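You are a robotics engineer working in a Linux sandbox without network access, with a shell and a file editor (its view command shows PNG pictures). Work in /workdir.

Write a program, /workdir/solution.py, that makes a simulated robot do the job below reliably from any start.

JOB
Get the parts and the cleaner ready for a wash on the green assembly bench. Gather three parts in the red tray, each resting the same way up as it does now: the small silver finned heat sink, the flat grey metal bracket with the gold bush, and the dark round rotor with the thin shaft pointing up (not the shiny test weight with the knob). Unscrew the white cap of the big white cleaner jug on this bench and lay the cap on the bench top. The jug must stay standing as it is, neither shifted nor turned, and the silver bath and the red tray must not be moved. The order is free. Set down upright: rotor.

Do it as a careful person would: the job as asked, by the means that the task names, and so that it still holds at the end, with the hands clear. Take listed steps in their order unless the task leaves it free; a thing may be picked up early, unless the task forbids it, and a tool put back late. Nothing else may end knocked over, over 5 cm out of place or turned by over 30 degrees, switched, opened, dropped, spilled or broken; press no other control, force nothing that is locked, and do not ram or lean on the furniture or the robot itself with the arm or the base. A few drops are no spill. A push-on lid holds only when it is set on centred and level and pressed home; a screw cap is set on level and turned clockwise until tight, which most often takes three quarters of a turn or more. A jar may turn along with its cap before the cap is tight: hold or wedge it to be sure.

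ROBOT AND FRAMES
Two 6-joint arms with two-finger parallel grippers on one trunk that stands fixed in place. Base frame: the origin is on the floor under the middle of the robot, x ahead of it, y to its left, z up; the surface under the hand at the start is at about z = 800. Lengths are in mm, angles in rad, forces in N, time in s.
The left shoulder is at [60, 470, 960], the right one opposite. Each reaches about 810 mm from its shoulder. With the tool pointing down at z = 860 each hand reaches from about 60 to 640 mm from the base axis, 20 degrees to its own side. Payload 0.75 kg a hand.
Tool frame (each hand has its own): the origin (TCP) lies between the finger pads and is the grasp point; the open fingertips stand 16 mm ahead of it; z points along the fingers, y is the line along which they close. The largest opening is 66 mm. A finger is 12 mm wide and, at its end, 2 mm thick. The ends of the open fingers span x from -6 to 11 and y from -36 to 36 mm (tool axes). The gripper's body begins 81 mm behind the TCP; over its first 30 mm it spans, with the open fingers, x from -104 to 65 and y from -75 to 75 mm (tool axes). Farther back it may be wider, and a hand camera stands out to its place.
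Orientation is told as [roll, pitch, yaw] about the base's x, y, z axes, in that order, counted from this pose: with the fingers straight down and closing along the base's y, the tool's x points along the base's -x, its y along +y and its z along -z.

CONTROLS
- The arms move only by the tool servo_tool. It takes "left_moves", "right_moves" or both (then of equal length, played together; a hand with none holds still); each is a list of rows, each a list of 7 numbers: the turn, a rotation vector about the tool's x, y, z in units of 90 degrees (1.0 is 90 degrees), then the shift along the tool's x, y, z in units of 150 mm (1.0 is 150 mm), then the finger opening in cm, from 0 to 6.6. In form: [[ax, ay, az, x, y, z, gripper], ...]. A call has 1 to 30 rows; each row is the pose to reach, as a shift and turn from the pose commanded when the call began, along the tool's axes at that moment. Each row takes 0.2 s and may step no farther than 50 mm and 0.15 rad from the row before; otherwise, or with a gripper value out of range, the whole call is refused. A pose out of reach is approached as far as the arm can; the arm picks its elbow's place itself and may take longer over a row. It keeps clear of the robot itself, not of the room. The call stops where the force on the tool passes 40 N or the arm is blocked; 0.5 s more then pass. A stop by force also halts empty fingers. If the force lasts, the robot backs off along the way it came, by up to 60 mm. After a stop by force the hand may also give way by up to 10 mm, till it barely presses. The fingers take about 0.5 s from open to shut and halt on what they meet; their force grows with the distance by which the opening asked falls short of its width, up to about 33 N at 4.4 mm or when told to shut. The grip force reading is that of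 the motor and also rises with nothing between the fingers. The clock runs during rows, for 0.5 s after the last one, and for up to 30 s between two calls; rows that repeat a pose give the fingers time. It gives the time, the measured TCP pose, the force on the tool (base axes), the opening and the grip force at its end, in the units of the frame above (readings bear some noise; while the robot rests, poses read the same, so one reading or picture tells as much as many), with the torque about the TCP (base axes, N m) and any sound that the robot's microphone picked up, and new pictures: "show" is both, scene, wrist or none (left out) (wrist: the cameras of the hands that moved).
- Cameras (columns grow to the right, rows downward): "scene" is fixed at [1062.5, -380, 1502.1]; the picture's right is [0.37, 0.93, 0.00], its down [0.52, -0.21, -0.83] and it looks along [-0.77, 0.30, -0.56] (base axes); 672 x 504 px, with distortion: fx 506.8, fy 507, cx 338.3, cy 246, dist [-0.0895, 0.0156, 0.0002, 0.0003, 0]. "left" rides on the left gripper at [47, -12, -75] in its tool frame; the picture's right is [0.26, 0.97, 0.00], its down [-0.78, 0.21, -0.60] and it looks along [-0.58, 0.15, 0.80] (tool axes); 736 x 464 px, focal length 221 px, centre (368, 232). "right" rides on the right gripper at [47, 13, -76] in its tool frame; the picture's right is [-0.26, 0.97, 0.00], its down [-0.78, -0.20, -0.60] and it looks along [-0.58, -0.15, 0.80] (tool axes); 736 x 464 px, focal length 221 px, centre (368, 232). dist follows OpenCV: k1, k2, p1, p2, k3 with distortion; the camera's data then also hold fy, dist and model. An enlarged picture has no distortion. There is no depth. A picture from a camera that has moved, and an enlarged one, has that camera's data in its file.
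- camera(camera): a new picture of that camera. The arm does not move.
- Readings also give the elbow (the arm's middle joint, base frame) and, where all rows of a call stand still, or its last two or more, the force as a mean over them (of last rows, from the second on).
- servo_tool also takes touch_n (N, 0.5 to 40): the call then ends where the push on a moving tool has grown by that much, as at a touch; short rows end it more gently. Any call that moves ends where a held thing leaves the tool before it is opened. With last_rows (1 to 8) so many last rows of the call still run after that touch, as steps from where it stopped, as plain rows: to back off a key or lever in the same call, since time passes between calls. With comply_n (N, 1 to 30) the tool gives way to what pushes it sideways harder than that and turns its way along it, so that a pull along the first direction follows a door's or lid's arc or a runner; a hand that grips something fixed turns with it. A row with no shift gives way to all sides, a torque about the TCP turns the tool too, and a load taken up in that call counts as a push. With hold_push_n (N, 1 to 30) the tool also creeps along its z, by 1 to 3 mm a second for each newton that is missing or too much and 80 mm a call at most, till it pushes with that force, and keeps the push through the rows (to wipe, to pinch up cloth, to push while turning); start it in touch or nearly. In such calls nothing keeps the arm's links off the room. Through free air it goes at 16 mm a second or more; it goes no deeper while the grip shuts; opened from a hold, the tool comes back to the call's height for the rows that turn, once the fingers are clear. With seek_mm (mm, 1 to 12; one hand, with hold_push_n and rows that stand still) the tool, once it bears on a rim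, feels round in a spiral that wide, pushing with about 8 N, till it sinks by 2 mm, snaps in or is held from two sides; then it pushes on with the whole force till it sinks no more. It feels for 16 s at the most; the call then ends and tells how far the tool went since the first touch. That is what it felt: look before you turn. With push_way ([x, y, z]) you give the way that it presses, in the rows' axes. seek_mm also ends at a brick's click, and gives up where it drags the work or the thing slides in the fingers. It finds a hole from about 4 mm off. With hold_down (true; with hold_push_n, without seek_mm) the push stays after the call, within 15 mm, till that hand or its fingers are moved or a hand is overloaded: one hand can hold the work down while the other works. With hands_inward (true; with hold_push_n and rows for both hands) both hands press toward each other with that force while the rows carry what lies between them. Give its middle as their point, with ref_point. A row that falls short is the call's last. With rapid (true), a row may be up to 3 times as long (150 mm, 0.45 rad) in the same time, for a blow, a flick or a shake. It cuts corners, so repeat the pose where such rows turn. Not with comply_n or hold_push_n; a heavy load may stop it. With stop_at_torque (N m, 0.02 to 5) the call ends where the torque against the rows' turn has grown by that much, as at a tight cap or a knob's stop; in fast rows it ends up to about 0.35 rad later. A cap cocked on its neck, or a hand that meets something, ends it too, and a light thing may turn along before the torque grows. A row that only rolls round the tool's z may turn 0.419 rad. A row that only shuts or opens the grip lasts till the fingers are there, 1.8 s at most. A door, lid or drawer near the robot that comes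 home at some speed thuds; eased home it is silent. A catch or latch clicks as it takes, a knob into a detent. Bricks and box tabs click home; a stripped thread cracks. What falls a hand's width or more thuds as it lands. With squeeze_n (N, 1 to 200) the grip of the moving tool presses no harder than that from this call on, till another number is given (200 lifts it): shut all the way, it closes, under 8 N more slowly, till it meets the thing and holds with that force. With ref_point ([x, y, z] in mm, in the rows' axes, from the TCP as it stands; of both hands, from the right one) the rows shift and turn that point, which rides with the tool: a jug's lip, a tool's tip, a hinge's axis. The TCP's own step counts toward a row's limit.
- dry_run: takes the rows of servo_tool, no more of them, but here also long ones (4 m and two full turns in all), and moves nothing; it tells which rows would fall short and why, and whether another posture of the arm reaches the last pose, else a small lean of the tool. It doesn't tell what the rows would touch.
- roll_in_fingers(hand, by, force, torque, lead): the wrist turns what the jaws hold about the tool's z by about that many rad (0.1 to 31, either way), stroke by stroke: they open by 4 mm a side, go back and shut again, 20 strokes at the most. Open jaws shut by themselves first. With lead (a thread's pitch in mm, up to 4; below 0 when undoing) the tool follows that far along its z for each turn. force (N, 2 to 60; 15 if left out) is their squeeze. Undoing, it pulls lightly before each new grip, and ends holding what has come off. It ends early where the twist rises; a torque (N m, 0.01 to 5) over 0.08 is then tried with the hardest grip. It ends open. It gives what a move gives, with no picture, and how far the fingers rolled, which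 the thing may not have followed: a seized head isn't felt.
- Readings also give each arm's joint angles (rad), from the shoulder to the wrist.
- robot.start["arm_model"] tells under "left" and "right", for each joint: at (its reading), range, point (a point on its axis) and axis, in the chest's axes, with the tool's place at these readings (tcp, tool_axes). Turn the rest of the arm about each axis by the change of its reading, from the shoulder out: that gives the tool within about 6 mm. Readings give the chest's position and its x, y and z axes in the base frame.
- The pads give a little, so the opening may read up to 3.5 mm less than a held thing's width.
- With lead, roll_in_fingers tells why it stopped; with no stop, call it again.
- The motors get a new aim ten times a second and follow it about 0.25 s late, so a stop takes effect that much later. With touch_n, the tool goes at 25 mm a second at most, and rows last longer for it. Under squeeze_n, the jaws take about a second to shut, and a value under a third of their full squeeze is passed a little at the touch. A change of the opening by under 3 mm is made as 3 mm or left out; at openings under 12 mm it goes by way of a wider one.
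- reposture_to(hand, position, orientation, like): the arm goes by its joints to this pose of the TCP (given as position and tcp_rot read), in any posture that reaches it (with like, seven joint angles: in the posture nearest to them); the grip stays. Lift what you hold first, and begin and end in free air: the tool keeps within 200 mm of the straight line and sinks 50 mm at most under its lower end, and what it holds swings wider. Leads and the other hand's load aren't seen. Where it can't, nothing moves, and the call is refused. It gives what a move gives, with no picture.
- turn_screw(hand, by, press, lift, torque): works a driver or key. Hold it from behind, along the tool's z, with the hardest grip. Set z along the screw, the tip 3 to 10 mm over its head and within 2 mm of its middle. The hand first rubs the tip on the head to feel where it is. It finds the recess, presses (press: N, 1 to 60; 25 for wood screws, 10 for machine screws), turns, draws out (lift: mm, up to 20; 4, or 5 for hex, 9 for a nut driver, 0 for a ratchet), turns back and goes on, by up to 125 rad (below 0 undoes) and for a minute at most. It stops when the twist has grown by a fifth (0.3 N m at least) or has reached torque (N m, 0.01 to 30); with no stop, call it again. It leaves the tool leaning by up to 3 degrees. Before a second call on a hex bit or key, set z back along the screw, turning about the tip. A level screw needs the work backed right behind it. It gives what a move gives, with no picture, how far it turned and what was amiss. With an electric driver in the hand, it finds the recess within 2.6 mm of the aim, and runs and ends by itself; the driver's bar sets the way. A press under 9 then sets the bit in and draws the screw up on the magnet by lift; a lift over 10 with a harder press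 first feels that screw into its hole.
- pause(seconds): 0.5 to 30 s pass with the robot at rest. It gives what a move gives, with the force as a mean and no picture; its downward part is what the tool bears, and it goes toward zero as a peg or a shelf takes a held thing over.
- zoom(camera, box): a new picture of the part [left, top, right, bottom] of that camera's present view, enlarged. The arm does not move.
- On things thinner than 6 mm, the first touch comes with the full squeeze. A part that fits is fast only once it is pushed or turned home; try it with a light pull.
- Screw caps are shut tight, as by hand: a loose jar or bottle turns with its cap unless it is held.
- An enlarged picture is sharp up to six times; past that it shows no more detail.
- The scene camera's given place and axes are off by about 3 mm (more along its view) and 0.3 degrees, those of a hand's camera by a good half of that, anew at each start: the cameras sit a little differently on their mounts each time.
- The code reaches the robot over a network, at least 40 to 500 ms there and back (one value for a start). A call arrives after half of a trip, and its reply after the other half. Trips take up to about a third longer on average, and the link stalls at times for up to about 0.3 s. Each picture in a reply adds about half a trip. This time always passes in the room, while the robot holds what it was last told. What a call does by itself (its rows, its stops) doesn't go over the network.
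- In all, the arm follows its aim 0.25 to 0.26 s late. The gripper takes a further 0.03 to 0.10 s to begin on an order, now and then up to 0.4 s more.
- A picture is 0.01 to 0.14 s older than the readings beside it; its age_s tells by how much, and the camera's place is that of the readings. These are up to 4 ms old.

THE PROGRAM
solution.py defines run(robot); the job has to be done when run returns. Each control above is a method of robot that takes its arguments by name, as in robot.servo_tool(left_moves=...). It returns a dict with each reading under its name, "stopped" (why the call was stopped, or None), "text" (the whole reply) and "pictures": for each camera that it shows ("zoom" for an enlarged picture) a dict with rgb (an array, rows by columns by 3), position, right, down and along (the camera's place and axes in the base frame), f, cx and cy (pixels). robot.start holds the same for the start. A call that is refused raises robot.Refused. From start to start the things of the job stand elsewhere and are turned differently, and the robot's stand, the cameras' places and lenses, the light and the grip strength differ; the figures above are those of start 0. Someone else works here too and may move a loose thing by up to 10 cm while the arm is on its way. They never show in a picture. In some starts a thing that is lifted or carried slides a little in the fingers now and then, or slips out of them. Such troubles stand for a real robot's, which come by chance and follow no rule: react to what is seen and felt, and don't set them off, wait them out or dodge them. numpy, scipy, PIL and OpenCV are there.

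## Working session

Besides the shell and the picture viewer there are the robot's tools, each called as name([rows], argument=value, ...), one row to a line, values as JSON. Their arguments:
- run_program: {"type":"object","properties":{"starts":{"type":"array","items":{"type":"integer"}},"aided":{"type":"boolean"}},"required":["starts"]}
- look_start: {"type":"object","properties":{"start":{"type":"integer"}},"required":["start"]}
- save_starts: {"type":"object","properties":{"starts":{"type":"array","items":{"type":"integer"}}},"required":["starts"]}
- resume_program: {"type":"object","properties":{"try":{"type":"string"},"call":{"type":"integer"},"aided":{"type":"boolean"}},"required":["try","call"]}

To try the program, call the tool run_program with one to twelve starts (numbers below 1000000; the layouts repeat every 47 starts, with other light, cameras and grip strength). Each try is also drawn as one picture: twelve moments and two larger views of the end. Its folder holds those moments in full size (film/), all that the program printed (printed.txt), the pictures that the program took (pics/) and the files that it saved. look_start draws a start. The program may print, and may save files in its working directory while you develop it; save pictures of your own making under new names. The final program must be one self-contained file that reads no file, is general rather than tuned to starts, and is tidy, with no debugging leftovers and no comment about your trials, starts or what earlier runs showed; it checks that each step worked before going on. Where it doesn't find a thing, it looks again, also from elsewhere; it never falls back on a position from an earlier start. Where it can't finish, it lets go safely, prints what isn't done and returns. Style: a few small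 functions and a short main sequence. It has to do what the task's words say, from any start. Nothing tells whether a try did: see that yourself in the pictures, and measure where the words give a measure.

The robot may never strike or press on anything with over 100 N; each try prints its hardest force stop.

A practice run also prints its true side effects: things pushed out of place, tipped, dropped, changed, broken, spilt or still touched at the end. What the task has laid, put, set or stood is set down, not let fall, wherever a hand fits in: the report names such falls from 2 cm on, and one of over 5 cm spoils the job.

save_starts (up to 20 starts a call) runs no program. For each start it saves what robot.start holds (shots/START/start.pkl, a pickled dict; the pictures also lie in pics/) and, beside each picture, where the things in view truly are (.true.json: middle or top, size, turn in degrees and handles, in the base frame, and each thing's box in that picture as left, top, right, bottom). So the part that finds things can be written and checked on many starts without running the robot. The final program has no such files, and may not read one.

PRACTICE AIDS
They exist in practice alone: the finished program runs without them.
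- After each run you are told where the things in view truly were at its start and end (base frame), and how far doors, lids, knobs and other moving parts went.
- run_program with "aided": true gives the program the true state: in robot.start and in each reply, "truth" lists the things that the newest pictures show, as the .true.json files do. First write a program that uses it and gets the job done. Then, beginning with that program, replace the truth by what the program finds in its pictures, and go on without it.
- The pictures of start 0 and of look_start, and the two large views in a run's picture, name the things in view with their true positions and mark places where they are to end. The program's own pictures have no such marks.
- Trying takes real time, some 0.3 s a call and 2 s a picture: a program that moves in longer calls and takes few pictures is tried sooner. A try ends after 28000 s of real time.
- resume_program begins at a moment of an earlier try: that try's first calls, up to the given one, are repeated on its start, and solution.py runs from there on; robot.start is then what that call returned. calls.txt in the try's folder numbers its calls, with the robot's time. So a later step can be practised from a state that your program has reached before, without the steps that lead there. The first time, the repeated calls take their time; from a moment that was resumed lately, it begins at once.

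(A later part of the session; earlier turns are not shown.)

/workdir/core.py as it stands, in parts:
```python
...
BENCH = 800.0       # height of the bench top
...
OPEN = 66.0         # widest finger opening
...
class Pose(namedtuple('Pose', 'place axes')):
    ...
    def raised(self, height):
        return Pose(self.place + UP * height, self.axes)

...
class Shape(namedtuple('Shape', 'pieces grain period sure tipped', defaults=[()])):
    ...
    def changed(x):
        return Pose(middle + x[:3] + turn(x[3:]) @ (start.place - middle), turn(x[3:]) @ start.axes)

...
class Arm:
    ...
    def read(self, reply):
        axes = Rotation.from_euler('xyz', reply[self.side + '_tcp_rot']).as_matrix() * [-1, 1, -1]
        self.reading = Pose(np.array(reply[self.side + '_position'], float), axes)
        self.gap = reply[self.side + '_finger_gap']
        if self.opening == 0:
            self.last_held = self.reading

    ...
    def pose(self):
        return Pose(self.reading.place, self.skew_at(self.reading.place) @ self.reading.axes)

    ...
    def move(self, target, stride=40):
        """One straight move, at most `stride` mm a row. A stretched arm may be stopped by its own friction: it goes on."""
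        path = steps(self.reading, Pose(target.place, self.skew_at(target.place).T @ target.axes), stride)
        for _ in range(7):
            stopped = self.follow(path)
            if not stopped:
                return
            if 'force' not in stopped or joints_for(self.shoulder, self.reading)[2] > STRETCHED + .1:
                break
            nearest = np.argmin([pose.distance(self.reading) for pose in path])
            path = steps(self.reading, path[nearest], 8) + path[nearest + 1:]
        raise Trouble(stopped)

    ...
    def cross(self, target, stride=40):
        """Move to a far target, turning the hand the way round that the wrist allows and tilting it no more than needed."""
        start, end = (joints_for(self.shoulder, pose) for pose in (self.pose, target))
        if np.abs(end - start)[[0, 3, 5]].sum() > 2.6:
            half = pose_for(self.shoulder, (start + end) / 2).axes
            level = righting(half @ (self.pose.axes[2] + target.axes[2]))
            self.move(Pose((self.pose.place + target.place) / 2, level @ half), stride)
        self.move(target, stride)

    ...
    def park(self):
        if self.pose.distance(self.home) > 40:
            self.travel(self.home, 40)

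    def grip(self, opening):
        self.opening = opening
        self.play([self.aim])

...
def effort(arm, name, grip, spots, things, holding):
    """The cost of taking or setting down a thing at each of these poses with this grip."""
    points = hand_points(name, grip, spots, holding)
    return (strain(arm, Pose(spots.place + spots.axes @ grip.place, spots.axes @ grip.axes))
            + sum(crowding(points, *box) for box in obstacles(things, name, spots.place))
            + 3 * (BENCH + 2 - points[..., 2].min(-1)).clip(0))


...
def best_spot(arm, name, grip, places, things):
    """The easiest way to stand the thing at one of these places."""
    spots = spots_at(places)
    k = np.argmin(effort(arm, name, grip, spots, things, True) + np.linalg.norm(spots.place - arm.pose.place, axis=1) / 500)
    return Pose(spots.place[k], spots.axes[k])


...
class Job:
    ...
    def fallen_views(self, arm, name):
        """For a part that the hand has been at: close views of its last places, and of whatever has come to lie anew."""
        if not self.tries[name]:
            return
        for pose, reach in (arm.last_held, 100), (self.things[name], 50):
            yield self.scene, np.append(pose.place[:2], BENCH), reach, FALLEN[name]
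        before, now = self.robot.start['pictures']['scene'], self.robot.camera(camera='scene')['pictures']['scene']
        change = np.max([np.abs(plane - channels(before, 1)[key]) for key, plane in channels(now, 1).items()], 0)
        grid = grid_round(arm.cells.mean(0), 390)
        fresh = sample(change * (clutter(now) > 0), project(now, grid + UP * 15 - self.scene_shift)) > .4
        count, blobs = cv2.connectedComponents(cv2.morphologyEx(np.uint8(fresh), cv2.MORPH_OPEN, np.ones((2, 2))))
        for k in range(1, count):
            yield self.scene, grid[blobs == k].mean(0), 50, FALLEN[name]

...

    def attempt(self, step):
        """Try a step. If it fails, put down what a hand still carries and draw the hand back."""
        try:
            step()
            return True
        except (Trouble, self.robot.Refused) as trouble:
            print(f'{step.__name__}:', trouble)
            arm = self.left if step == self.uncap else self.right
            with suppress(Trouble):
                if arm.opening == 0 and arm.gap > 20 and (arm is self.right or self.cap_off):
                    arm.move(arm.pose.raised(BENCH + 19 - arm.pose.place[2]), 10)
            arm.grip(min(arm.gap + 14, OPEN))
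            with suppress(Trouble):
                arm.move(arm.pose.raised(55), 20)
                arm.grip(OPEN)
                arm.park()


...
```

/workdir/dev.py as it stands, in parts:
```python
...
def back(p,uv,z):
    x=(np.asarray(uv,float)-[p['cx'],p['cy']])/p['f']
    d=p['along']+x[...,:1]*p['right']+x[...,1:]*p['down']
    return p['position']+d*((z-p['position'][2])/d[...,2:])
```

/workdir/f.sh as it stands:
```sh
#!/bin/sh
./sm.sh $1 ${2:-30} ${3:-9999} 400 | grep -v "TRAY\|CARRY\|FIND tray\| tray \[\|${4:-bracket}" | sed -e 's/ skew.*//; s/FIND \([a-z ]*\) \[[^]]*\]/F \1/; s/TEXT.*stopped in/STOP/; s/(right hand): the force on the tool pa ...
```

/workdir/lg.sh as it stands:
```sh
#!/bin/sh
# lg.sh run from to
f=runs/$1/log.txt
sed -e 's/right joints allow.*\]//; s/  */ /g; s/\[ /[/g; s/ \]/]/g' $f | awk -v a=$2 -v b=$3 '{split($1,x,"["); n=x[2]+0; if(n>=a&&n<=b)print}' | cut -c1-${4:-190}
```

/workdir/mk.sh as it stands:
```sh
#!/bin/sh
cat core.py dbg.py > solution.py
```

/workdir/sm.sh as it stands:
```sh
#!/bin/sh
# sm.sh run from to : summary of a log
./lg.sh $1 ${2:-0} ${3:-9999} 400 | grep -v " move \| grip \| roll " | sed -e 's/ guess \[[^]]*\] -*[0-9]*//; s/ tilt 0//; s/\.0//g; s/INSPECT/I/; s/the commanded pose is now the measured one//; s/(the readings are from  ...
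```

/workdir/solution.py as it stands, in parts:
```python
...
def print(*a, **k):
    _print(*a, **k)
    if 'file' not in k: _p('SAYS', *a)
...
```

run_program(starts=[7,13,16,20,1,5], aided=true)

```text
start 7: the program ran to its end; ended at 540 s after 456 calls; force stops 0; side effects: none; picture: runs/035_start7/film.png
truly, at the start (base frame, mm): heat sink middle [523.0, -164.0, 811.0], turned -77.0 degrees; tray middle [455.0, 62.0, 811.0], turned 81.0 degrees; bracket middle [557.0, -311.0, 811.0], turned -115.0 degrees; magnet rotor middle [731.0, -336.0, 825.0], turned -173.0 degrees; cleaner jug middle [499.0, 294.0, 997.0], turned 0.0 degrees; assembly bench top top [754.0, 400.0, 800.0], turned -90.0 degrees; cleaner jug cap middle [454.0, 294.0, 1108.0], turned 0.0 degrees; ultrasonic bath middle [495.0, 298.0, 890.0], turned 0.0 degrees; bracket bush middle [557.0, -311.0, 823.0], slid to 0.0 (shut 0.0, open 8.0)
truly, at the end (base frame, mm): heat sink middle [431.0, -11.0, 815.0], turned -89.0 degrees; tray middle [455.0, 62.0, 811.0], turned 81.0 degrees; bracket middle [462.0, 74.0, 815.0], turned -166.0 degrees; magnet rotor middle [501.0, 23.0, 829.0], turned 167.0 degrees; cleaner jug middle [499.0, 294.0, 997.0], turned 0.0 degrees; assembly bench top top [754.0, 400.0, 800.0], turned -90.0 degrees; cleaner jug cap middle [454.0, 294.0, 1108.0], turned 0.0 degrees; ultrasonic bath middle [495.0, 298.0, 890.0], turned 0.0 degrees
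truly, parts that move: bracket bush slides from 0 (shut) to 8 (open) mm: 0 at the start, 0 to 0 on the way, 0 at the end; ultrasonic bath timer knob turns from 0 (shut) to 270 (open) degrees: 0 at the start, 0 to 0 on the way, 0 at the end; ultrasonic bath power button slides from 0 (shut) to 2 (open) mm: -0 at the start, -0 to -0 on the way, -0 at the end; control unit lid turns from 0 (shut) to 110 (open) degrees: -0 at the start, -0 to -0 on the way, -0 at the end; connector pin row slides from 0 (shut) to 6 (open) mm: 0 at the start, 0 to 0 on the way, 0 at the end; ioniser power switch turns from 0 (shut) to 90 (open) degrees: 0 at the start, 0 to 0 on the way, 0 at the end; ioniser rotor turns from 0 (shut) to 360 (open) degrees: -0 at the start, -0 to -0 on the way, -0 at the end; control unit screw slides from 0 (shut) to 6 (open) mm: 0 at the start, 0 to 6 on the way, 0 at the end
gather: stopped in row 7 (right hand): the held thing left the tool; the commanded pose is now the measured one
gather: SABOTAGE
gather: the hand does not see the heat sink where it was expected
gather: the hand does not see the heat sink where it was expected
gather: stopped in row 7 (right hand): the held thing left the tool; the commanded pose is now the measured one

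start 13: the program ran to its end; ended at 379 s after 255 calls; force stops 0; side effects: none; picture: runs/035_start13/film.png
truly, at the start (base frame, mm): heat sink middle [402.0, -307.0, 811.0], turned 81.0 degrees; tray middle [417.0, -41.0, 811.0], turned -178.0 degrees; bracket middle [493.0, -434.0, 811.0], turned 98.0 degrees; magnet rotor middle [645.0, -439.0, 825.0], turned -169.0 degrees; cleaner jug middle [399.0, 195.0, 997.0], turned 0.0 degrees; assembly bench top top [654.0, 400.0, 800.0], turned -90.0 degrees; cleaner jug cap middle [354.0, 195.0, 1108.0], turned 0.0 degrees; bracket bush middle [493.0, -434.0, 823.0], slid to 0.0 (shut 0.0, open 8.0); ultrasonic bath middle [395.0, 199.0, 890.0], turned 0.0 degrees
truly, at the end (base frame, mm): heat sink middle [350.0, -50.0, 815.0], turned 0.0 degrees; tray middle [417.0, -41.0, 811.0], turned -177.0 degrees; bracket middle [416.0, -56.0, 815.0], turned -90.0 degrees; magnet rotor middle [491.0, -54.0, 829.0], turned 133.0 degrees; cleaner jug middle [399.0, 195.0, 997.0], turned 0.0 degrees; assembly bench top top [654.0, 400.0, 800.0], turned -90.0 degrees; cleaner jug cap middle [354.0, 195.0, 1108.0], turned 0.0 degrees; ultrasonic bath middle [395.0, 199.0, 890.0], turned 0.0 degrees
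truly, parts that move: bracket bush slides from 0 (shut) to 8 (open) mm: 0 at the start, 0 to 0 on the way, 0 at the end; ultrasonic bath timer knob turns from 0 (shut) to 270 (open) degrees: 0 at the start, 0 to 0 on the way, 0 at the end; control unit screw slides from 0 (shut) to 6 (open) mm: 6 at the start, 0 to 6 on the way, 6 at the end; ultrasonic bath power button slides from 0 (shut) to 2 (open) mm: -0 at the start, -0 to -0 on the way, -0 at the end; control unit lid turns from 0 (shut) to 110 (open) degrees: -0 at the start, -0 to -0 on the way, -0 at the end; connector pin row slides from 0 (shut) to 6 (open) mm: 0 at the start, 0 to 0 on the way, 0 at the end; control unit lid turns from 0 (shut) to 110 (open) degrees: -0 at the start, -0 to -0 on the way, -0 at the end; control unit lid turns from 0 (shut) to 110 (open) degrees: -0 at the start, -0 to -0 on the way, -0 at the end
gather: stopped in row 10 (right hand): the held thing left the tool; the commanded pose is now the measured one
gather: stopped in row 5 (right hand): the held thing left the tool; the commanded pose is now the measured one
gather: stopped in row 6 (right hand): the held thing left the tool; the commanded pose is now the measured one

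start 16: the program ran to its end; ended at 319 s after 239 calls; force stops 0; side effects: none; picture: runs/035_start16/film.png
truly, at the start (base frame, mm): heat sink middle [381.0, -295.0, 811.0], turned -144.0 degrees; tray middle [454.0, 36.0, 811.0], turned -148.0 degrees; bracket middle [519.0, -276.0, 811.0], turned -95.0 degrees; magnet rotor middle [711.0, -137.0, 825.0], turned 14.0 degrees; cleaner jug middle [449.0, 341.0, 997.0], turned 0.0 degrees; assembly bench top top [704.0, 550.0, 800.0], turned -90.0 degrees; cleaner jug cap middle [404.0, 341.0, 1108.0], turned 0.0 degrees; ultrasonic bath middle [445.0, 345.0, 890.0], turned 0.0 degrees; bracket bush middle [519.0, -276.0, 823.0], slid to 0.0 (shut 0.0, open 8.0)
truly, at the end (base frame, mm): heat sink middle [459.0, 30.0, 815.0], turned -149.0 degrees; tray middle [454.0, 36.0, 811.0], turned -148.0 degrees; bracket middle [399.0, -4.0, 815.0], turned -60.0 degrees; magnet rotor middle [509.0, 84.0, 829.0], turned 45.0 degrees; cleaner jug middle [449.0, 341.0, 997.0], turned 0.0 degrees; assembly bench top top [704.0, 550.0, 800.0], turned -90.0 degrees; cleaner jug cap middle [404.0, 341.0, 1108.0], turned 0.0 degrees; ultrasonic bath middle [445.0, 345.0, 890.0], turned 0.0 degrees
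truly, parts that move: bracket bush slides from 0 (shut) to 8 (open) mm: 0 at the start, 0 to 0 on the way, 0 at the end; control unit screw slides from 0 (shut) to 6 (open) mm: 6 at the start, 6 to 6 on the way, 6 at the end; control unit lid turns from 0 (shut) to 110 (open) degrees: -0 at the start, -0 to -0 on the way, -0 at the end; connector pin row slides from 0 (shut) to 6 (open) mm: 0 at the start, 0 to 0 on the way, 0 at the end; ioniser power switch turns from 0 (shut) to 90 (open) degrees: 0 at the start, 0 to 0 on the way, 0 at the end; control unit lid turns from 0 (shut) to 110 (open) degrees: -0 at the start, -0 to -0 on the way, -0 at the end; control unit lid turns from 0 (shut) to 110 (open) degrees: -0 at the start, -0 to -0 on the way, -0 at the end; ultrasonic bath timer knob turns from 0 (shut) to 270 (open) degrees: 0 at the start, 0 to 0 on the way, 0 at the end
gather: SABOTAGE
gather: stopped in row 5 (right hand): the held thing left the tool; the commanded pose is now the measured one

start 20: the program ran to its end; ended at 199 s after 149 calls; force stops 0; side effects: none; picture: runs/035_start20/film.png
truly, at the start (base frame, mm): heat sink middle [430.0, -274.0, 811.0], turned 7.0 degrees; tray middle [425.0, -10.0, 811.0], turned -166.0 degrees; bracket middle [448.0, -200.0, 811.0], turned 171.0 degrees; magnet rotor middle [614.0, -305.0, 825.0], turned -91.0 degrees; cleaner jug middle [399.0, 245.0, 997.0], turned 0.0 degrees; assembly bench top top [654.0, 450.0, 800.0], turned -90.0 degrees; cleaner jug cap middle [354.0, 245.0, 1108.0], turned 0.0 degrees; ultrasonic bath middle [395.0, 249.0, 890.0], turned 0.0 degrees
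truly, at the end (base frame, mm): heat sink middle [385.0, -53.0, 815.0], turned -14.0 degrees; tray middle [425.0, -10.0, 811.0], turned -166.0 degrees; bracket middle [459.0, 8.0, 815.0], turned -138.0 degrees; magnet rotor middle [371.0, 7.0, 829.0], turned -20.0 degrees; cleaner jug middle [399.0, 245.0, 997.0], turned 0.0 degrees; assembly bench top top [654.0, 450.0, 800.0], turned -90.0 degrees; cleaner jug cap middle [354.0, 245.0, 1108.0], turned 0.0 degrees; ultrasonic bath middle [395.0, 249.0, 890.0], turned 0.0 degrees
truly, parts that move: bracket bush slides from 0 (shut) to 8 (open) mm: 0 at the start, 0 to 0 on the way, 0 at the end; ultrasonic bath timer knob turns from 0 (shut) to 270 (open) degrees: 0 at the start, 0 to 0 on the way, 0 at the end; control unit screw slides from 0 (shut) to 6 (open) mm: 6 at the start, 0 to 6 on the way, 6 at the end; control unit lid turns from 0 (shut) to 110 (open) degrees: -0 at the start, -0 to -0 on the way, -0 at the end; ultrasonic bath power button slides from 0 (shut) to 2 (open) mm: -0 at the start, -0 to -0 on the way, -0 at the end; connector pin row slides from 0 (shut) to 6 (open) mm: 0 at the start, 0 to 0 on the way, 0 at the end; control unit lid turns from 0 (shut) to 110 (open) degrees: -0 at the start, -0 to -0 on the way, -0 at the end; control unit lid turns from 0 (shut) to 110 (open) degrees: -0 at the start, -0 to -0 on the way, -0 at the end
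gather: SABOTAGE

start 1: the program ran to its end; ended at 518 s after 294 calls; force stops 0; side effects: none; picture: runs/035_start1/film.png
truly, at the start (base frame, mm): heat sink middle [483.0, -299.0, 811.0], turned 101.0 degrees; tray middle [438.0, 43.0, 811.0], turned 124.0 degrees; bracket middle [640.0, -258.0, 811.0], turned -2.0 degrees; magnet rotor middle [611.0, -44.0, 825.0], turned -99.0 degrees; cleaner jug middle [449.0, 352.0, 997.0], turned 0.0 degrees; assembly bench top top [704.0, 550.0, 800.0], turned -90.0 degrees; cleaner jug cap middle [404.0, 352.0, 1108.0], turned 0.0 degrees; ultrasonic bath middle [445.0, 355.0, 890.0], turned 0.0 degrees
truly, at the end (base frame, mm): heat sink middle [382.0, 68.0, 815.0], turned 32.0 degrees; tray middle [438.0, 43.0, 811.0], turned 124.0 degrees; bracket middle [464.0, 1.0, 815.0], turned 46.0 degrees; magnet rotor middle [435.0, 87.0, 829.0], turned -70.0 degrees; cleaner jug middle [449.0, 352.0, 997.0], turned 0.0 degrees; assembly bench top top [704.0, 550.0, 800.0], turned -90.0 degrees; cleaner jug cap middle [404.0, 352.0, 1108.0], turned 0.0 degrees; ultrasonic bath middle [445.0, 355.0, 890.0], turned 0.0 degrees
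truly, parts that move: control unit screw slides from 0 (shut) to 6 (open) mm: 6 at the start, 6 to 6 on the way, 6 at the end; bracket bush slides from 0 (shut) to 8 (open) mm: 0 at the start, 0 to 0 on the way, 0 at the end; control unit lid turns from 0 (shut) to 110 (open) degrees: -0 at the start, -0 to -0 on the way, -0 at the end; connector pin row slides from 0 (shut) to 6 (open) mm: 0 at the start, 0 to 0 on the way, 0 at the end; ultrasonic bath timer knob turns from 0 (shut) to 270 (open) degrees: 0 at the start, 0 to 0 on the way, 0 at the end; control unit lid turns from 0 (shut) to 110 (open) degrees: -0 at the start, -0 to -0 on the way, -0 at the end; control unit lid turns from 0 (shut) to 110 (open) degrees: -0 at the start, -0 to -0 on the way, -0 at the end; ultrasonic bath power button slides from 0 (shut) to 2 (open) mm: -0 at the start, -0 to -0 on the way, -0 at the end
gather: SABOTAGE
gather: the hand does not see the heat sink where it was expected
gather: the fingers missed the bracket

start 5: the program ran to its end; ended at 205 s after 155 calls; force stops 0; side effects: none; picture: runs/035_start5/film.png
truly, at the start (base frame, mm): heat sink middle [468.0, -161.0, 811.0], turned -166.0 degrees; tray middle [511.0, 92.0, 811.0], turned 88.0 degrees; bracket middle [461.0, -340.0, 811.0], turned 16.0 degrees; magnet rotor middle [660.0, -95.0, 825.0], turned -25.0 degrees; cleaner jug middle [449.0, 314.0, 997.0], turned 0.0 degrees; assembly bench top top [704.0, 400.0, 800.0], turned -90.0 degrees; cleaner jug cap middle [404.0, 314.0, 1108.0], turned 0.0 degrees; ultrasonic bath middle [445.0, 318.0, 890.0], turned 0.0 degrees; bracket bush middle [461.0, -340.0, 823.0], slid to 0.0 (shut 0.0, open 8.0)
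truly, at the end (base frame, mm): heat sink middle [490.0, 7.0, 815.0], turned -91.0 degrees; tray middle [511.0, 92.0, 811.0], turned 88.0 degrees; bracket middle [488.0, 99.0, 815.0], turned 76.0 degrees; magnet rotor middle [551.0, 65.0, 829.0], turned 5.0 degrees; cleaner jug middle [449.0, 314.0, 997.0], turned 0.0 degrees; assembly bench top top [704.0, 400.0, 800.0], turned -90.0 degrees; cleaner jug cap middle [404.0, 314.0, 1108.0], turned 0.0 degrees; ultrasonic bath middle [445.0, 318.0, 890.0], turned 0.0 degrees
truly, parts that move: bracket bush slides from 0 (shut) to 8 (open) mm: 0 at the start, 0 to 0 on the way, 0 at the end; ultrasonic bath timer knob turns from 0 (shut) to 270 (open) degrees: 0 at the start, 0 to 0 on the way, 0 at the end; control unit screw slides from 0 (shut) to 6 (open) mm: 6 at the start, 0 to 6 on the way, 0 at the end; control unit lid turns from 0 (shut) to 110 (open) degrees: -0 at the start, -0 to -0 on the way, -0 at the end; connector pin row slides from 0 (shut) to 6 (open) mm: 0 at the start, 0 to 0 on the way, 0 at the end; ultrasonic bath power button slides from 0 (shut) to 2 (open) mm: -0 at the start, -0 to -0 on the way, -0 at the end; control unit lid turns from 0 (shut) to 110 (open) degrees: -0 at the start, -0 to -0 on the way, -0 at the end; control unit lid turns from 0 (shut) to 110 (open) degrees: -0 at the start, -0 to -0 on the way, -0 at the end
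gather: SABOTAGE
```

```bash
cd /workdir; ./mk.sh; ./f.sh 035_start7 0 9999 zzzz | cut -c1-120; echo; ./f.sh 035_start1 0 9999 zzzz | cut -c1-120
```

```text
[3 0s] F bath [455 292 800.] -0 true [454, 294, 1108] 0
[13 11s] F bracket [555 -309 800.] 65 true [557, -311, 811] -115
[16 11s] F sink [519 -162 800.] 103 true [523, -164, 811] -77
[19 11s] F rotor [729. -333 800.] -0 true [731, -336, 825] -173
[23 28s] I 2 rotor [0.69..] [721 -332 798.7] 0 true [731, -336, 825] -173
[23 28s] PLAN rotor angle 30 lean 0.66 effort 1 1 spot [489. 36 803.8] -15 clear 38 14
[27 32s] I 3 rotor [0.59..] [723 -330 797.1] 0 true [731, -336, 825] -173
[44 54s] I 4 rotor [0.78..] [488 35 809.] -15 true [501, 23, 829] 167
[50 61s] F bracket [555 -309 800.] 65 true [557, -311, 811] -115
[53 61s] F sink [519 -162 800.] 103 true [523, -164, 811] -77
[57 73s] I 5 bracket [0.69..] [544 -309 791.9] 67 true [557, -311, 811] -115
[57 73s] PLAN bracket angle 0 lean 0.77 effort 17 3 spot [446 84 803.8] 15 clear 88 9
[59 75s] I 6 bracket [0.75..] [546. -310. 792.2] 67 true [557, -311, 811] -115
[64 83s] STOP row 7 (right hand): the held thing left the tool; 
[64 83s] SAYS gather: stopped in row 7 (right hand): the held thing left the tool; 
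[76 95s] I 8 rotor [0.77..] [486 22 805.9] -15 true [501, 23, 829] 167
[80 100s] F bracket [549 -289 800.] 67 true [554, -311, 811] -113
[83 100s] F sink [517 -143 800.] 103 true [523, -164, 811] -77
[87 112s] I 9 sink [0.89] [519 -165 795.2] 103 true [523, -164, 811] -77
[87 112s] PLAN sink angle 0 lean 0.33 effort 3 1 spot [423 36 805.4] 30 clear 44 13
[89 114s] I 10 sink [0.87] [520 -164. 793.5] 103 true [523, -164, 811] -77
[96 123s] SAB sink -7
[98 126s] SAYS gather: SABOTAGE
[110 138s] I 12 rotor [0.74..] [480 20 807.] -15 true [501, 23, 829] 167
[114 143s] F bracket [550 -307 800.] 67 true [554, -311, 811] -113
[132 143s] F sink [476 -35 829.8] -3 TILT 99 true [493, -35, 833] -65 tilt 102
[138 173s] I 13 sink [0.64..] [472 -22. 838.1] -6 TILT 100 TILT 99 true [493, -35, 833] -65 tilt 102
[140 176s] I 14 sink [0.78..] [474 -29. 839.2] -8 TILT 101 TILT 100 true [493, -35, 833] -65 tilt 102
[143 180s] I 15 sink [0.68..] [468 -17 836.1] -6 TILT 100 TILT 101 true [493, -35, 833] -65 tilt 102
[143 180s] PLAN sink angle -90 lean 2 effort 25 7 spot [620. -175 800.] 90 clear -1 24
[145 182s] I 16 sink [0.64..] [469 -18 835.2] -3 TILT 99 TILT 100 true [493, -35, 833] -65 tilt 102
[159 201s] I 17 sink [0.3..] the hand does not see the heat sink where it was expected true [635, -194, 820] -93 tilt 90
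[159 201s] SAYS gather: the hand does not see the sink where it was expected
[172 215s] I 19 rotor [0.78..] [486 21. 806.1] -15 true [501, 23, 829] 167
[176 220s] F bracket [549 -307 800.] 67 true [554, -311, 811] -113
[199 220s] F sink [616 -191 814.8] -37 TILT 91 true [635, -194, 820] -93 tilt 90
[204 251s] I 20 sink [0.75..] [617 -186 822.9] 16 TILT 90 TILT 91 true [635, -194, 820] -93 tilt 90
[204 251s] PLAN sink angle -90 lean 2 effort 1 7 spot [620. -415 800.] 165 clear 22 33
[206 253s] I 21 sink [0.7..] [618. -184 823.3] 160 TILT 90 TILT 90 true [635, -194, 820] -93 tilt 90
[222 273s] I 22 sink [0.46..] the hand does not see the heat sink where it was expected true [639, -400, 820] -14 tilt 9
[222 273s] SAYS gather: the hand does not see the sink where it was expected
[235 286s] I 24 rotor [0.77..] [485 20 805.7] -15 true [501, 23, 829] 167
[239 292s] F bracket [550 -308 800.] 67 true [554, -311, 811] -113
[260 292s] F sink [632 -408 818.5] 96 TILT 90 true [639, -400, 820] -14 tilt 90
[266 318s] I 25 sink [0.81..] [632 -411 820.6] -178 TILT 85 TILT 90 true [639, -400, 820] -14 tilt 90
[266 318s] PLAN sink angle -90 lean 1 effort 5 7 spot [630. -175 800.] 75 clear 22 32
[268 321s] I 26 sink [0.77..] [632 -414 819.9] -104 TILT 90 TILT 85 true [639, -400, 820] -14 tilt 90
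[282 341s] I 27 sink [0.8..] [639 -176 805.4] 69 true [641, -194, 811] -114
[289 348s] F bracket [550 -308 800.] 67 true [554, -311, 811] -113
[311 348s] F sink [640 -192 801.4] -110 TILT 19 true [641, -194, 811] -114
[315 374s] I 28 bracket [0.75..] [541 -309 791.3] 69 true [554, -311, 811] -113
[315 374s] PLAN bracket angle 0 lean 0.77 effort 19 3 spot [444 84 804.9] 15 clear 107 10
[318 376s] I 29 bracket [0.7..] [542 -310 791.6] 69 true [554, -311, 811] -113
[323 384s] STOP row 7 (right hand): the held thing left the tool; 
[323 384s] SAYS gather: stopped in row 7 (right hand): the held thing left the tool; 
[336 397s] I 31 rotor [0.78..] [483 17 805.6] -15 true [501, 23, 829] 167
[341 402s] F bracket [544 -306 800.] 59 true [546, -309, 811] -121
[362 402s] F sink [642 -199 802.8] -110 TILT 26 true [641, -194, 811] -114
[366 428s] I 32 bracket [0.69..] [533 -306 793.] 61 true [546, -309, 811] -121
[366 428s] PLAN bracket angle 0 lean 0.77 effort 14 4 spot [447 84 805.] 15 clear 101 8
[368 430s] I 33 bracket [0.75..] [533 -306 792.7] 61 true [546, -309, 811] -121
[383 452s] I 34 bracket [0.84] [448 88 810.7] 16 true [462, 74, 815] -166
[415 460s] F sink [643 -192 801.9] -109 TILT 21 true [641, -194, 811] -114
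[419 494s] I 35 sink [0.67..] [639 -183 805.1] -112 TILT 13 TILT 21 true [641, -194, 811] -114
[421 500s] I 36 sink [0.83] [637 -193 799.6] -117 TILT 8 TILT 13 true [641, -194, 811] -114
[423 502s] I 37 sink [0.85] [627 -187 794.9] -117 TILT 8 true [641, -194, 811] -114
[423 502s] PLAN sink angle 180 lean 0.44 effort 0 1 spot [423. -2 805.] -90 clear 77 15
[425 504s] I 38 sink [0.84] [635 -187 793.7] -117 true [641, -194, 811] -114
[441 523s] I 39 sink [0.88] [424 -10 797.4] -89 true [431, -11, 815] -89
[452 534s] I 41 bracket [0.88] [457 76 811.4] 14 true [462, 74, 815] -166
[453 534s] I 42 rotor [0.78..] [486. 19 805.8] -15 true [501, 23, 829] 167
[454 534s] I 43 sink [0.87] [421 -11 801.] -89 true [431, -11, 815] -89
[456 540s] END

[3 0s] F bath [404 350 800.] -0 true [404, 352, 1108] 0
[13 17s] F bracket [647 -265 800.] -2 true [640, -258, 811] -2
[16 17s] F sink [490 -305 800.] 101 true [483, -299, 811] 101
[19 17s] F rotor [618 -51 800.] -0 true [611, -44, 825] -99
[23 42s] I 2 rotor [0.8..] [621 -63 794.3] -0 true [611, -44, 825] -99
[23 42s] PLAN rotor angle 15 lean 0.77 effort 17 4 spot [454 76 800.8] 30 clear 8 17
[25 45s] I 3 rotor [0.71..] [625. -63 794.] -0 true [611, -44, 825] -99
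[42 73s] I 4 rotor [0.8..] [451 70 800.2] 30 true [435, 87, 829] -70
[47 82s] F bracket [647 -265 800.] -2 true [640, -258, 811] -2
[50 82s] F sink [490 -305 800.] 101 true [483, -299, 811] 101
[54 99s] I 5 sink [0.89] [485. -296 800.6] 100 true [483, -299, 811] 101
[54 99s] PLAN sink angle 0 lean 0.33 effort 1 5 spot [393 59 800.8] 30 clear 36 12
[56 101s] I 6 sink [0.89] [486 -294 801.] 99 true [483, -299, 811] 101
[61 111s] SAB sink -6
[63 115s] SAYS gather: SABOTAGE
[75 132s] I 8 rotor [0.83..] [436 70 801.3] 30 true [435, 86, 829] -70
[79 139s] F bracket [649. -267. 800.] -2 true [640, -258, 811] -2
[93 139s] F sink [476 -54 821.4] -57 TILT 179 true [469, -42, 815] 122 tilt 180
[98 179s] I 9 sink [0.93] [469 -51 825.3] -58 TILT 176 TILT 179 true [469, -42, 815] 122 tilt 180
[101 183s] I 10 sink [0.93] [471. -49 825.7] -58 TILT 175 TILT 176 true [469, -42, 815] 122 tilt 180
[101 183s] PLAN sink angle 0 lean 2 effort 10 7 spot [570 -185. 800.] -15 clear 4 25
[104 188s] I 11 sink [0.93] [472 -50 828.8] -58 TILT 177 TILT 175 true [469, -42, 815] 122 tilt 180
[119 215s] I 12 sink [0.21..] the hand does not see the heat sink where it was expected true [561, -161, 825] 169 tilt 9
[119 215s] SAYS gather: the hand does not see the sink where it was expected
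[132 235s] I 14 rotor [0.83..] [436 69 800.9] 30 true [435, 86, 829] -70
[136 242s] F bracket [648 -266 800.] -2 true [640, -258, 811] -2
[153 242s] F sink [555 -176 817.] -11 TILT 90 true [561, -161, 825] 169 tilt 90
[158 283s] I 15 sink [0.66..] [552 -169 821.6] -12 TILT 90 TILT 90 true [561, -161, 825] 169 tilt 90
[160 286s] I 16 sink [0.66..] [551 -169 822.3] -12 TILT 90 TILT 90 true [561, -161, 825] 169 tilt 90
[160 286s] PLAN sink angle 0 lean 1 effort 0 7 spot [470 -195. 800.] -30 clear 36 37
[165 294s] I 17 sink [0.64..] [553. -169 821.3] -13 TILT 89 TILT 90 true [561, -161, 825] 169 tilt 90
[182 322s] I 18 sink [0.87] [457 -190 796.3] -30 true [451, -167, 811] -26
[188 330s] F bracket [648 -266 800.] -2 true [640, -258, 811] -2
[190 330s] F sink [458 -175 800.] 155 true [451, -167, 811] -26
[194 345s] I 19 bracket [0.91] [644 -264 796.1] -3 true [640, -258, 811] -2
[194 345s] PLAN bracket angle 14 lean 0.33 effort 0 4 spot [474 -7 800.7] 45 clear 92 20
[197 349s] I 20 bracket [0.9] [644 -264 796.5] -3 true [640, -258, 811] -2
[204 361s] SAYS gather: the fingers missed the bracket
[218 383s] I 22 rotor [0.83..] [436 70 800.8] 30 true [435, 86, 829] -70
[222 390s] F bracket [657 -266 800.] 12 true [649, -258, 811] 12
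[225 390s] F sink [459. -175 800.] 155 true [451, -167, 811] -26
[229 405s] I 23 bracket [0.92] [654 -262 797.3] 11 true [649, -258, 811] 12
[229 405s] PLAN bracket angle 14 lean 0.33 effort 0 3 spot [474 -7 801.1] 45 clear 99 19
[232 410s] I 24 bracket [0.91] [654 -262 797.6] 11 true [649, -258, 811] 12
[248 440s] I 25 bracket [0.93] [469. -5 804.] 45 true [464, 1, 815] 46
[254 448s] F sink [459. -175 800.] 155 true [451, -167, 811] -26
[259 460s] I 26 sink [0.89] [454 -182 792.4] 151 true [451, -167, 811] -26
[259 460s] PLAN sink angle 180 lean 0.44 effort 14 5 spot [393 58 801.1] -150 clear 10 12
[261 463s] I 27 sink [0.85] [458 -185 792.3] 151 true [451, -167, 811] -26
[279 492s] I 28 sink [0.88] [389 56 796.9] -151 true [382, 68, 815] 32
[290 509s] I 30 bracket [0.93] [468 -7 802.5] 46 true [464, 1, 815] 46
[291 509s] I 31 rotor [0.82..] [436 69 800.5] 30 true [435, 87, 829] -70
[292 509s] I 32 sink [0.88] [382 59 790.9] -148 true [382, 68, 815] 32
[294 518s] END
```

```bash
cd /workdir; cmp solution.py <(cat core.py dbg.py) && echo "normal build"; ./lg.sh 035_start7 57 65 170; echo; ./lg.sh 035_start7 316 324 170; echo; ./lg.sh 035_start7 366 376 170; echo; ./lg.sh 035_start1 194 206 170
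```

```text
normal build
[57 73s] INSPECT 5 bracket [0.69, 0.87] [544.9 -309.2 791.9] 67 guess [555.2 -309.3 800.] 65 true [557.0, -311.0, 811.0] -115.0 tilt 0 skew [2.5 -1.1 2.1]
[57 73s] PLAN bracket angle 0 lean 0.77 effort 17 3 spot [446.1 84.1 803.8] 15 clear 88 9
[58 75s] move r [535.3 -331.9 837.5] err [1.4 -0.7 2.] [-0. -0.4 -0.] F [-14. -2. 4.] g 65.8 q [0. 0.5 1.8 1.1 0.7 -1.9] 
[59 75s] INSPECT 6 bracket [0.75, 0.76, 0.75, 0.75, 0.76] [546. -310. 792.2] 67 guess [544.9 -309.2 791.9] 67 true [557.0, -311.0, 811.0] -115.0 tilt 0 skew [2.1 -1.3 2.1
[60 77s] move r [544.5 -313.5 821.2] err [0.9 0.8 0.6] [-0.2 0. -0.1] F [-14. -3. 5.] g 65.8 q [0.1 0.6 1.8 1.1 0.7 -1.9] 
[61 78s] grip 44 -> 43.7 [545.7 -312.6 821.9] F [-13. -2. 3.]
[62 79s] move r [544.5 -313.5 816.2] err [0.6 1.3 2.7] [0.4 0.1 -0.4] F [4. 0. 8.] g 43.9 q [0.1 0.6 1.8 1.1 0.7 -1.9] 
[63 80s] grip 0 -> 34.3 [545.1 -312.3 818.8] F [-6. 1. 8.]
[63 80s] CARRY 85
[64 83s] TEXT / stopped in row 7 (right hand): the held thing left the tool; the commanded pose is now the measured one
[64 83s] move r [545.1 -312.3 901.2] err [-0.7 -2. -4.] [-0.4 0.3 0.1] F [4. 0. 1.] g 0.0 q [0.1 0.4 1.7 0.9 0.8 -1.6] stopped in row 7 (right hand): the held thing left 
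[64 83s] SAYS gather: stopped in row 7 (right hand): the held thing left the tool; the commanded pose is now the measured one
[65 84s] grip 14 -> 14.0 [544.1 -314.4 897.2] F [-6. 0. -2.]

[316 375s] move r [532.8 -332.7 836.8] err [2.6 0.7 2.] [0.1 -0.5 -0.] F [-14. -1. 4.] g 66.0 q [0. 0.5 1.8 1. 0.8 -1.9] 
[317 376s] move r [532.8 -332.7 836.8] err [2.6 0.4 1.2] [-0. -0.4 -0.1] F [3. -0. 4.] g 66.0 q [0. 0.5 1.8 1. 0.8 -1.9] 
[318 376s] INSPECT 29 bracket [0.7, 0.75, 0.69, 0.74, 0.71] [542.8 -310.3 791.6] 69 guess [541.7 -309.7 791.3] 69 true [554.0, -311.0, 811.0] -113.0 tilt 0 skew [2.2 -1.4
[319 379s] move r [541.5 -313.8 820.6] err [-0.2 -0.2 0.4] [-0.1 0. 0.1] F [-13. -2. 5.] g 66.0 q [0.1 0.6 1.8 1.1 0.7 -1.9] 
[320 380s] grip 44 -> 43.9 [543.1 -313.8 821.5] F [-11. -1. 4.]
[321 380s] move r [541.5 -313.8 815.6] err [0.9 1.1 3.] [0.5 -0.3 0.1] F [3. -1. 9.] g 43.9 q [0.1 0.6 1.8 1.1 0.7 -1.9] 
[322 381s] grip 0 -> 34.3 [542.4 -312.5 818.5] F [2. -2. 9.]
[322 381s] CARRY 85
[323 384s] TEXT / stopped in row 7 (right hand): the held thing left the tool; the commanded pose is now the measured one
[323 384s] move r [542.4 -312.5 900.6] err [-2.1 1. -7.7] [-0.1 1. 0.5] F [-6. 0. -2.] g 0.0 q [0.1 0.4 1.7 0.9 0.9 -1.7] stopped in row 7 (right hand): the held thing le
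[323 384s] SAYS gather: stopped in row 7 (right hand): the held thing left the tool; the commanded pose is now the measured one
[324 385s] grip 14 -> 14.0 [540.3 -311.5 893.] F [4. 0. 1.]

[366 428s] INSPECT 32 bracket [0.69, 0.88] [533.1 -306.4 793.] 61 guess [544.9 -306.4 800.] 59 true [546.0, -309.0, 811.0] -121.0 tilt 0 skew [2.3 -0.9 2.1]
[366 428s] PLAN bracket angle 0 lean 0.77 effort 14 4 spot [447.5 84.7 805.] 15 clear 101 8
[367 430s] move r [521.1 -327.9 838.5] err [-1.8 1.8 -0.9] [0. 0. 0.6] F [-13. 0. 4.] g 66.0 q [0.1 0.5 1.9 1.2 0.6 -1.9] 
[368 430s] INSPECT 33 bracket [0.75, 0.75, 0.72, 0.74, 0.74] [533.8 -306.9 792.7] 61 guess [533.1 -306.4 793.] 61 true [546.0, -309.0, 811.0] -121.0 tilt 0 skew [1.9 -1. 
[369 432s] move r [532. -310.2 821.8] err [0.5 -0.1 -0.6] [0.1 0.2 -0.1] F [-12. -4. 6.] g 66.0 q [0.1 0.5 1.9 1.2 0.6 -1.9] 
[370 433s] grip 44 -> 43.9 [532.9 -310.1 821.1] F [-12. -2. 6.]
[371 434s] move r [532. -310.2 816.8] err [2. 0.8 3.1] [0.3 -0.3 -0.2] F [2. -2. 7.] g 44.2 q [0.1 0.5 1.9 1.2 0.6 -1.9] 
[372 435s] grip 0 -> 34.3 [534. -309.2 819.8] F [0. -3. 8.]
[372 435s] CARRY 85
[373 437s] move r [534. -309.2 901.8] err [-0.6 0.7 -1.9] [-0.3 -0.1 0.5] F [0. 1. -12.] g 34.3 q [0.1 0.4 1.8 1. 0.7 -1.6] 
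[374 440s] move r [488.6 -112.4 905.] err [-0. -0.5 -6.1] [-0.9 -0. -0.2] F [-12. -10. 2.] g 34.3 q [0.7 0.4 1.7 0.2 0.3 -0.3] 
[375 443s] move r [443.8 83.7 910.1] err [4.3 -2.7 -5.] [-1.3 -0.6 -0.6] F [-13. -30. -2.] g 34.3 q [1.1 1. 0.6 -0.7 1.1 1.1] 
[376 443s] TRAY [0.89] False

[194 345s] INSPECT 19 bracket [0.91] [644.8 -264.4 796.1] -3 guess [648.3 -266.5 800.] -2 true [640.0, -258.0, 811.0] -2.0 tilt 0 skew [-3.9 -3. 0.9]
[194 345s] PLAN bracket angle 14 lean 0.33 effort 0 4 spot [474.6 -7.6 800.7] 45 clear 92 20
[195 348s] move r [635. -266.4 849.2] err [1.1 -4.6 0.3] [-0.4 0. -0.3] F [7. 3. 6.] g 65.9 q [0.3 0.8 1. 0. 1.1 0.2] 
[196 349s] move r [635. -266.4 849.2] err [-1.2 0.5 -2.] [0.1 0.3 -0.1] F [-9. -5. 2.] g 65.9 q [0.3 0.9 1. 0. 1.1 0.2] 
[197 349s] INSPECT 20 bracket [0.9] [644.8 -264.8 796.5] -3 guess [644.8 -264.4 796.1] -3 true [640.0, -258.0, 811.0] -2.0 tilt 0 skew [-3.8 -2.9 0.9]
[198 352s] move r [644.6 -264.9 826.3] err [5.2 -2.5 3.8] [0.3 -0.5 -0.2] F [-25. -9. 1.] g 65.9 q [0.3 0.9 0.9 0. 1. 0.2] 
[199 353s] move r [644.6 -264.9 826.3] err [2.7 -1.5 1.2] [-0. -0.3 -0.1] F [17. 6. 2.] g 65.9 q [0.3 0.9 0.9 0. 1. 0.2] 
[200 355s] move r [644.6 -264.9 826.3] err [-1.9 1.6 -6.5] [0. 0. -0.] F [13. 4. -3.] g 65.9 q [0.3 0.9 0.9 0. 1. 0.2] 
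[201 356s] move r [644.6 -264.9 826.3] err [-3.4 -0. -5.7] [-0.1 0.7 0.1] F [-11. -2. -6.] g 65.9 q [0.3 0.9 0.9 0. 1. 0.2] 
[202 358s] grip 44 -> 49.3 [641.7 -264.5 824.] F [-16. -5. 1.]
[203 359s] move r [644.6 -264.9 821.3] err [0. -0.7 1.] [-0.5 0.1 0.2] F [-1. -0. 2.] g 49.3 q [0.3 0.9 0.9 0. 1. 0.2] 
[204 361s] grip 0 -> 49.3 [644.6 -265.7 822.1] F [-2. -0. 4.]
[204 361s] SAYS gather: the fingers missed the bracket
[205 362s] move r [644.6 -265.7 819.] err [0.6 -0.1 2.6] [0.1 -0.2 0.1] F [-5. -2. 6.] g 49.3 q [0.3 0.9 0.9 0. 1. 0.2] 
[206 363s] grip 63 -> 63.4 [644.7 -265.8 818.2] F [-7. -2. 3.]
```

```bash
cd /workdir; cp core.py core_v6.py; python - <<'E'
s=open('core.py').read()
def rep(a,b):
    global s
    assert s.count(a)==1,(s.count(a),a)
    s=s.replace(a,b)
rep('"""One straight move, at most `stride` mm a row. A stretched arm may be stopped by its own friction: it goes on."""',
    '"""One straight move, at most `stride` mm a row. A stretched arm that its own friction stops goes on."""')
rep('"""Move to a far target, turning the hand the way round that the wrist allows and tilting it no more than needed."""',
    '"""Move to a far target, turning the hand the way round that the wrist allows and keeping it level."""')
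rep('''    k = np.argmin(effort(arm, name, grip, spots, things, True) + np.linalg.norm(spots.place - arm.pose.place, axis=1) / 500)
''','''    far = np.linalg.norm(spots.place - arm.pose.place, axis=1)
    k = np.argmin(effort(arm, name, grip, spots, things, True) + far / 500)
''')
rep('"""For a part that the hand has been at: close views of its last places, and of whatever has come to lie anew."""',
    '"""For a part that the hand has been at: close views of its last places and of whatever else has changed."""')
rep('''            print(f'{step.__name__}:', trouble)
            arm = self.left if step == self.uncap else self.right
            with suppress(Trouble):
                if arm.opening == 0 and arm.gap > 20 and (arm is self.right or self.cap_off):
                    arm.move(arm.pose.raised(BENCH + 19 - arm.pose.place[2]), 10)
            arm.grip(min(arm.gap + 14, OPEN))
            with suppress(Trouble):
                arm.move(arm.pose.raised(55), 20)
                arm.grip(OPEN)
                arm.park()
''','''            print(f'{step.__name__}:', trouble)
            self.withdraw(self.left if step == self.uncap else self.right)
            return False
''')
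rep('''    def attempt(self, step):
        """Try a step. If it fails, put down what a hand still carries and draw the hand back."""
''','''    def withdraw(self, arm):
        """Put down what the hand still carries, let go and draw the hand back."""
        with suppress(Trouble, self.robot.Refused):
            if arm.opening == 0 and arm.gap > 20 and (arm is self.right or self.cap_off):
                arm.move(arm.pose.raised(BENCH + 19 - arm.pose.place[2]), 10)
        with suppress(Trouble, self.robot.Refused):
            arm.grip(min(arm.gap + 14, OPEN))
            arm.move(arm.pose.raised(55), 20)
            arm.grip(OPEN)
            arm.park()

    def attempt(self, step):
        """Try a step and tell whether it worked."""
''')
open('core.py','w').write(s)
E
awk 'length>120{print FILENAME": "FNR": "length}' core.py; python -m pyflakes core.py 2>&1 | head; ./mk.sh; python -c "import ast;ast.parse(open('/workdir/solution.py').read())"
```

```text
python3.13: No module named pyflakes
```

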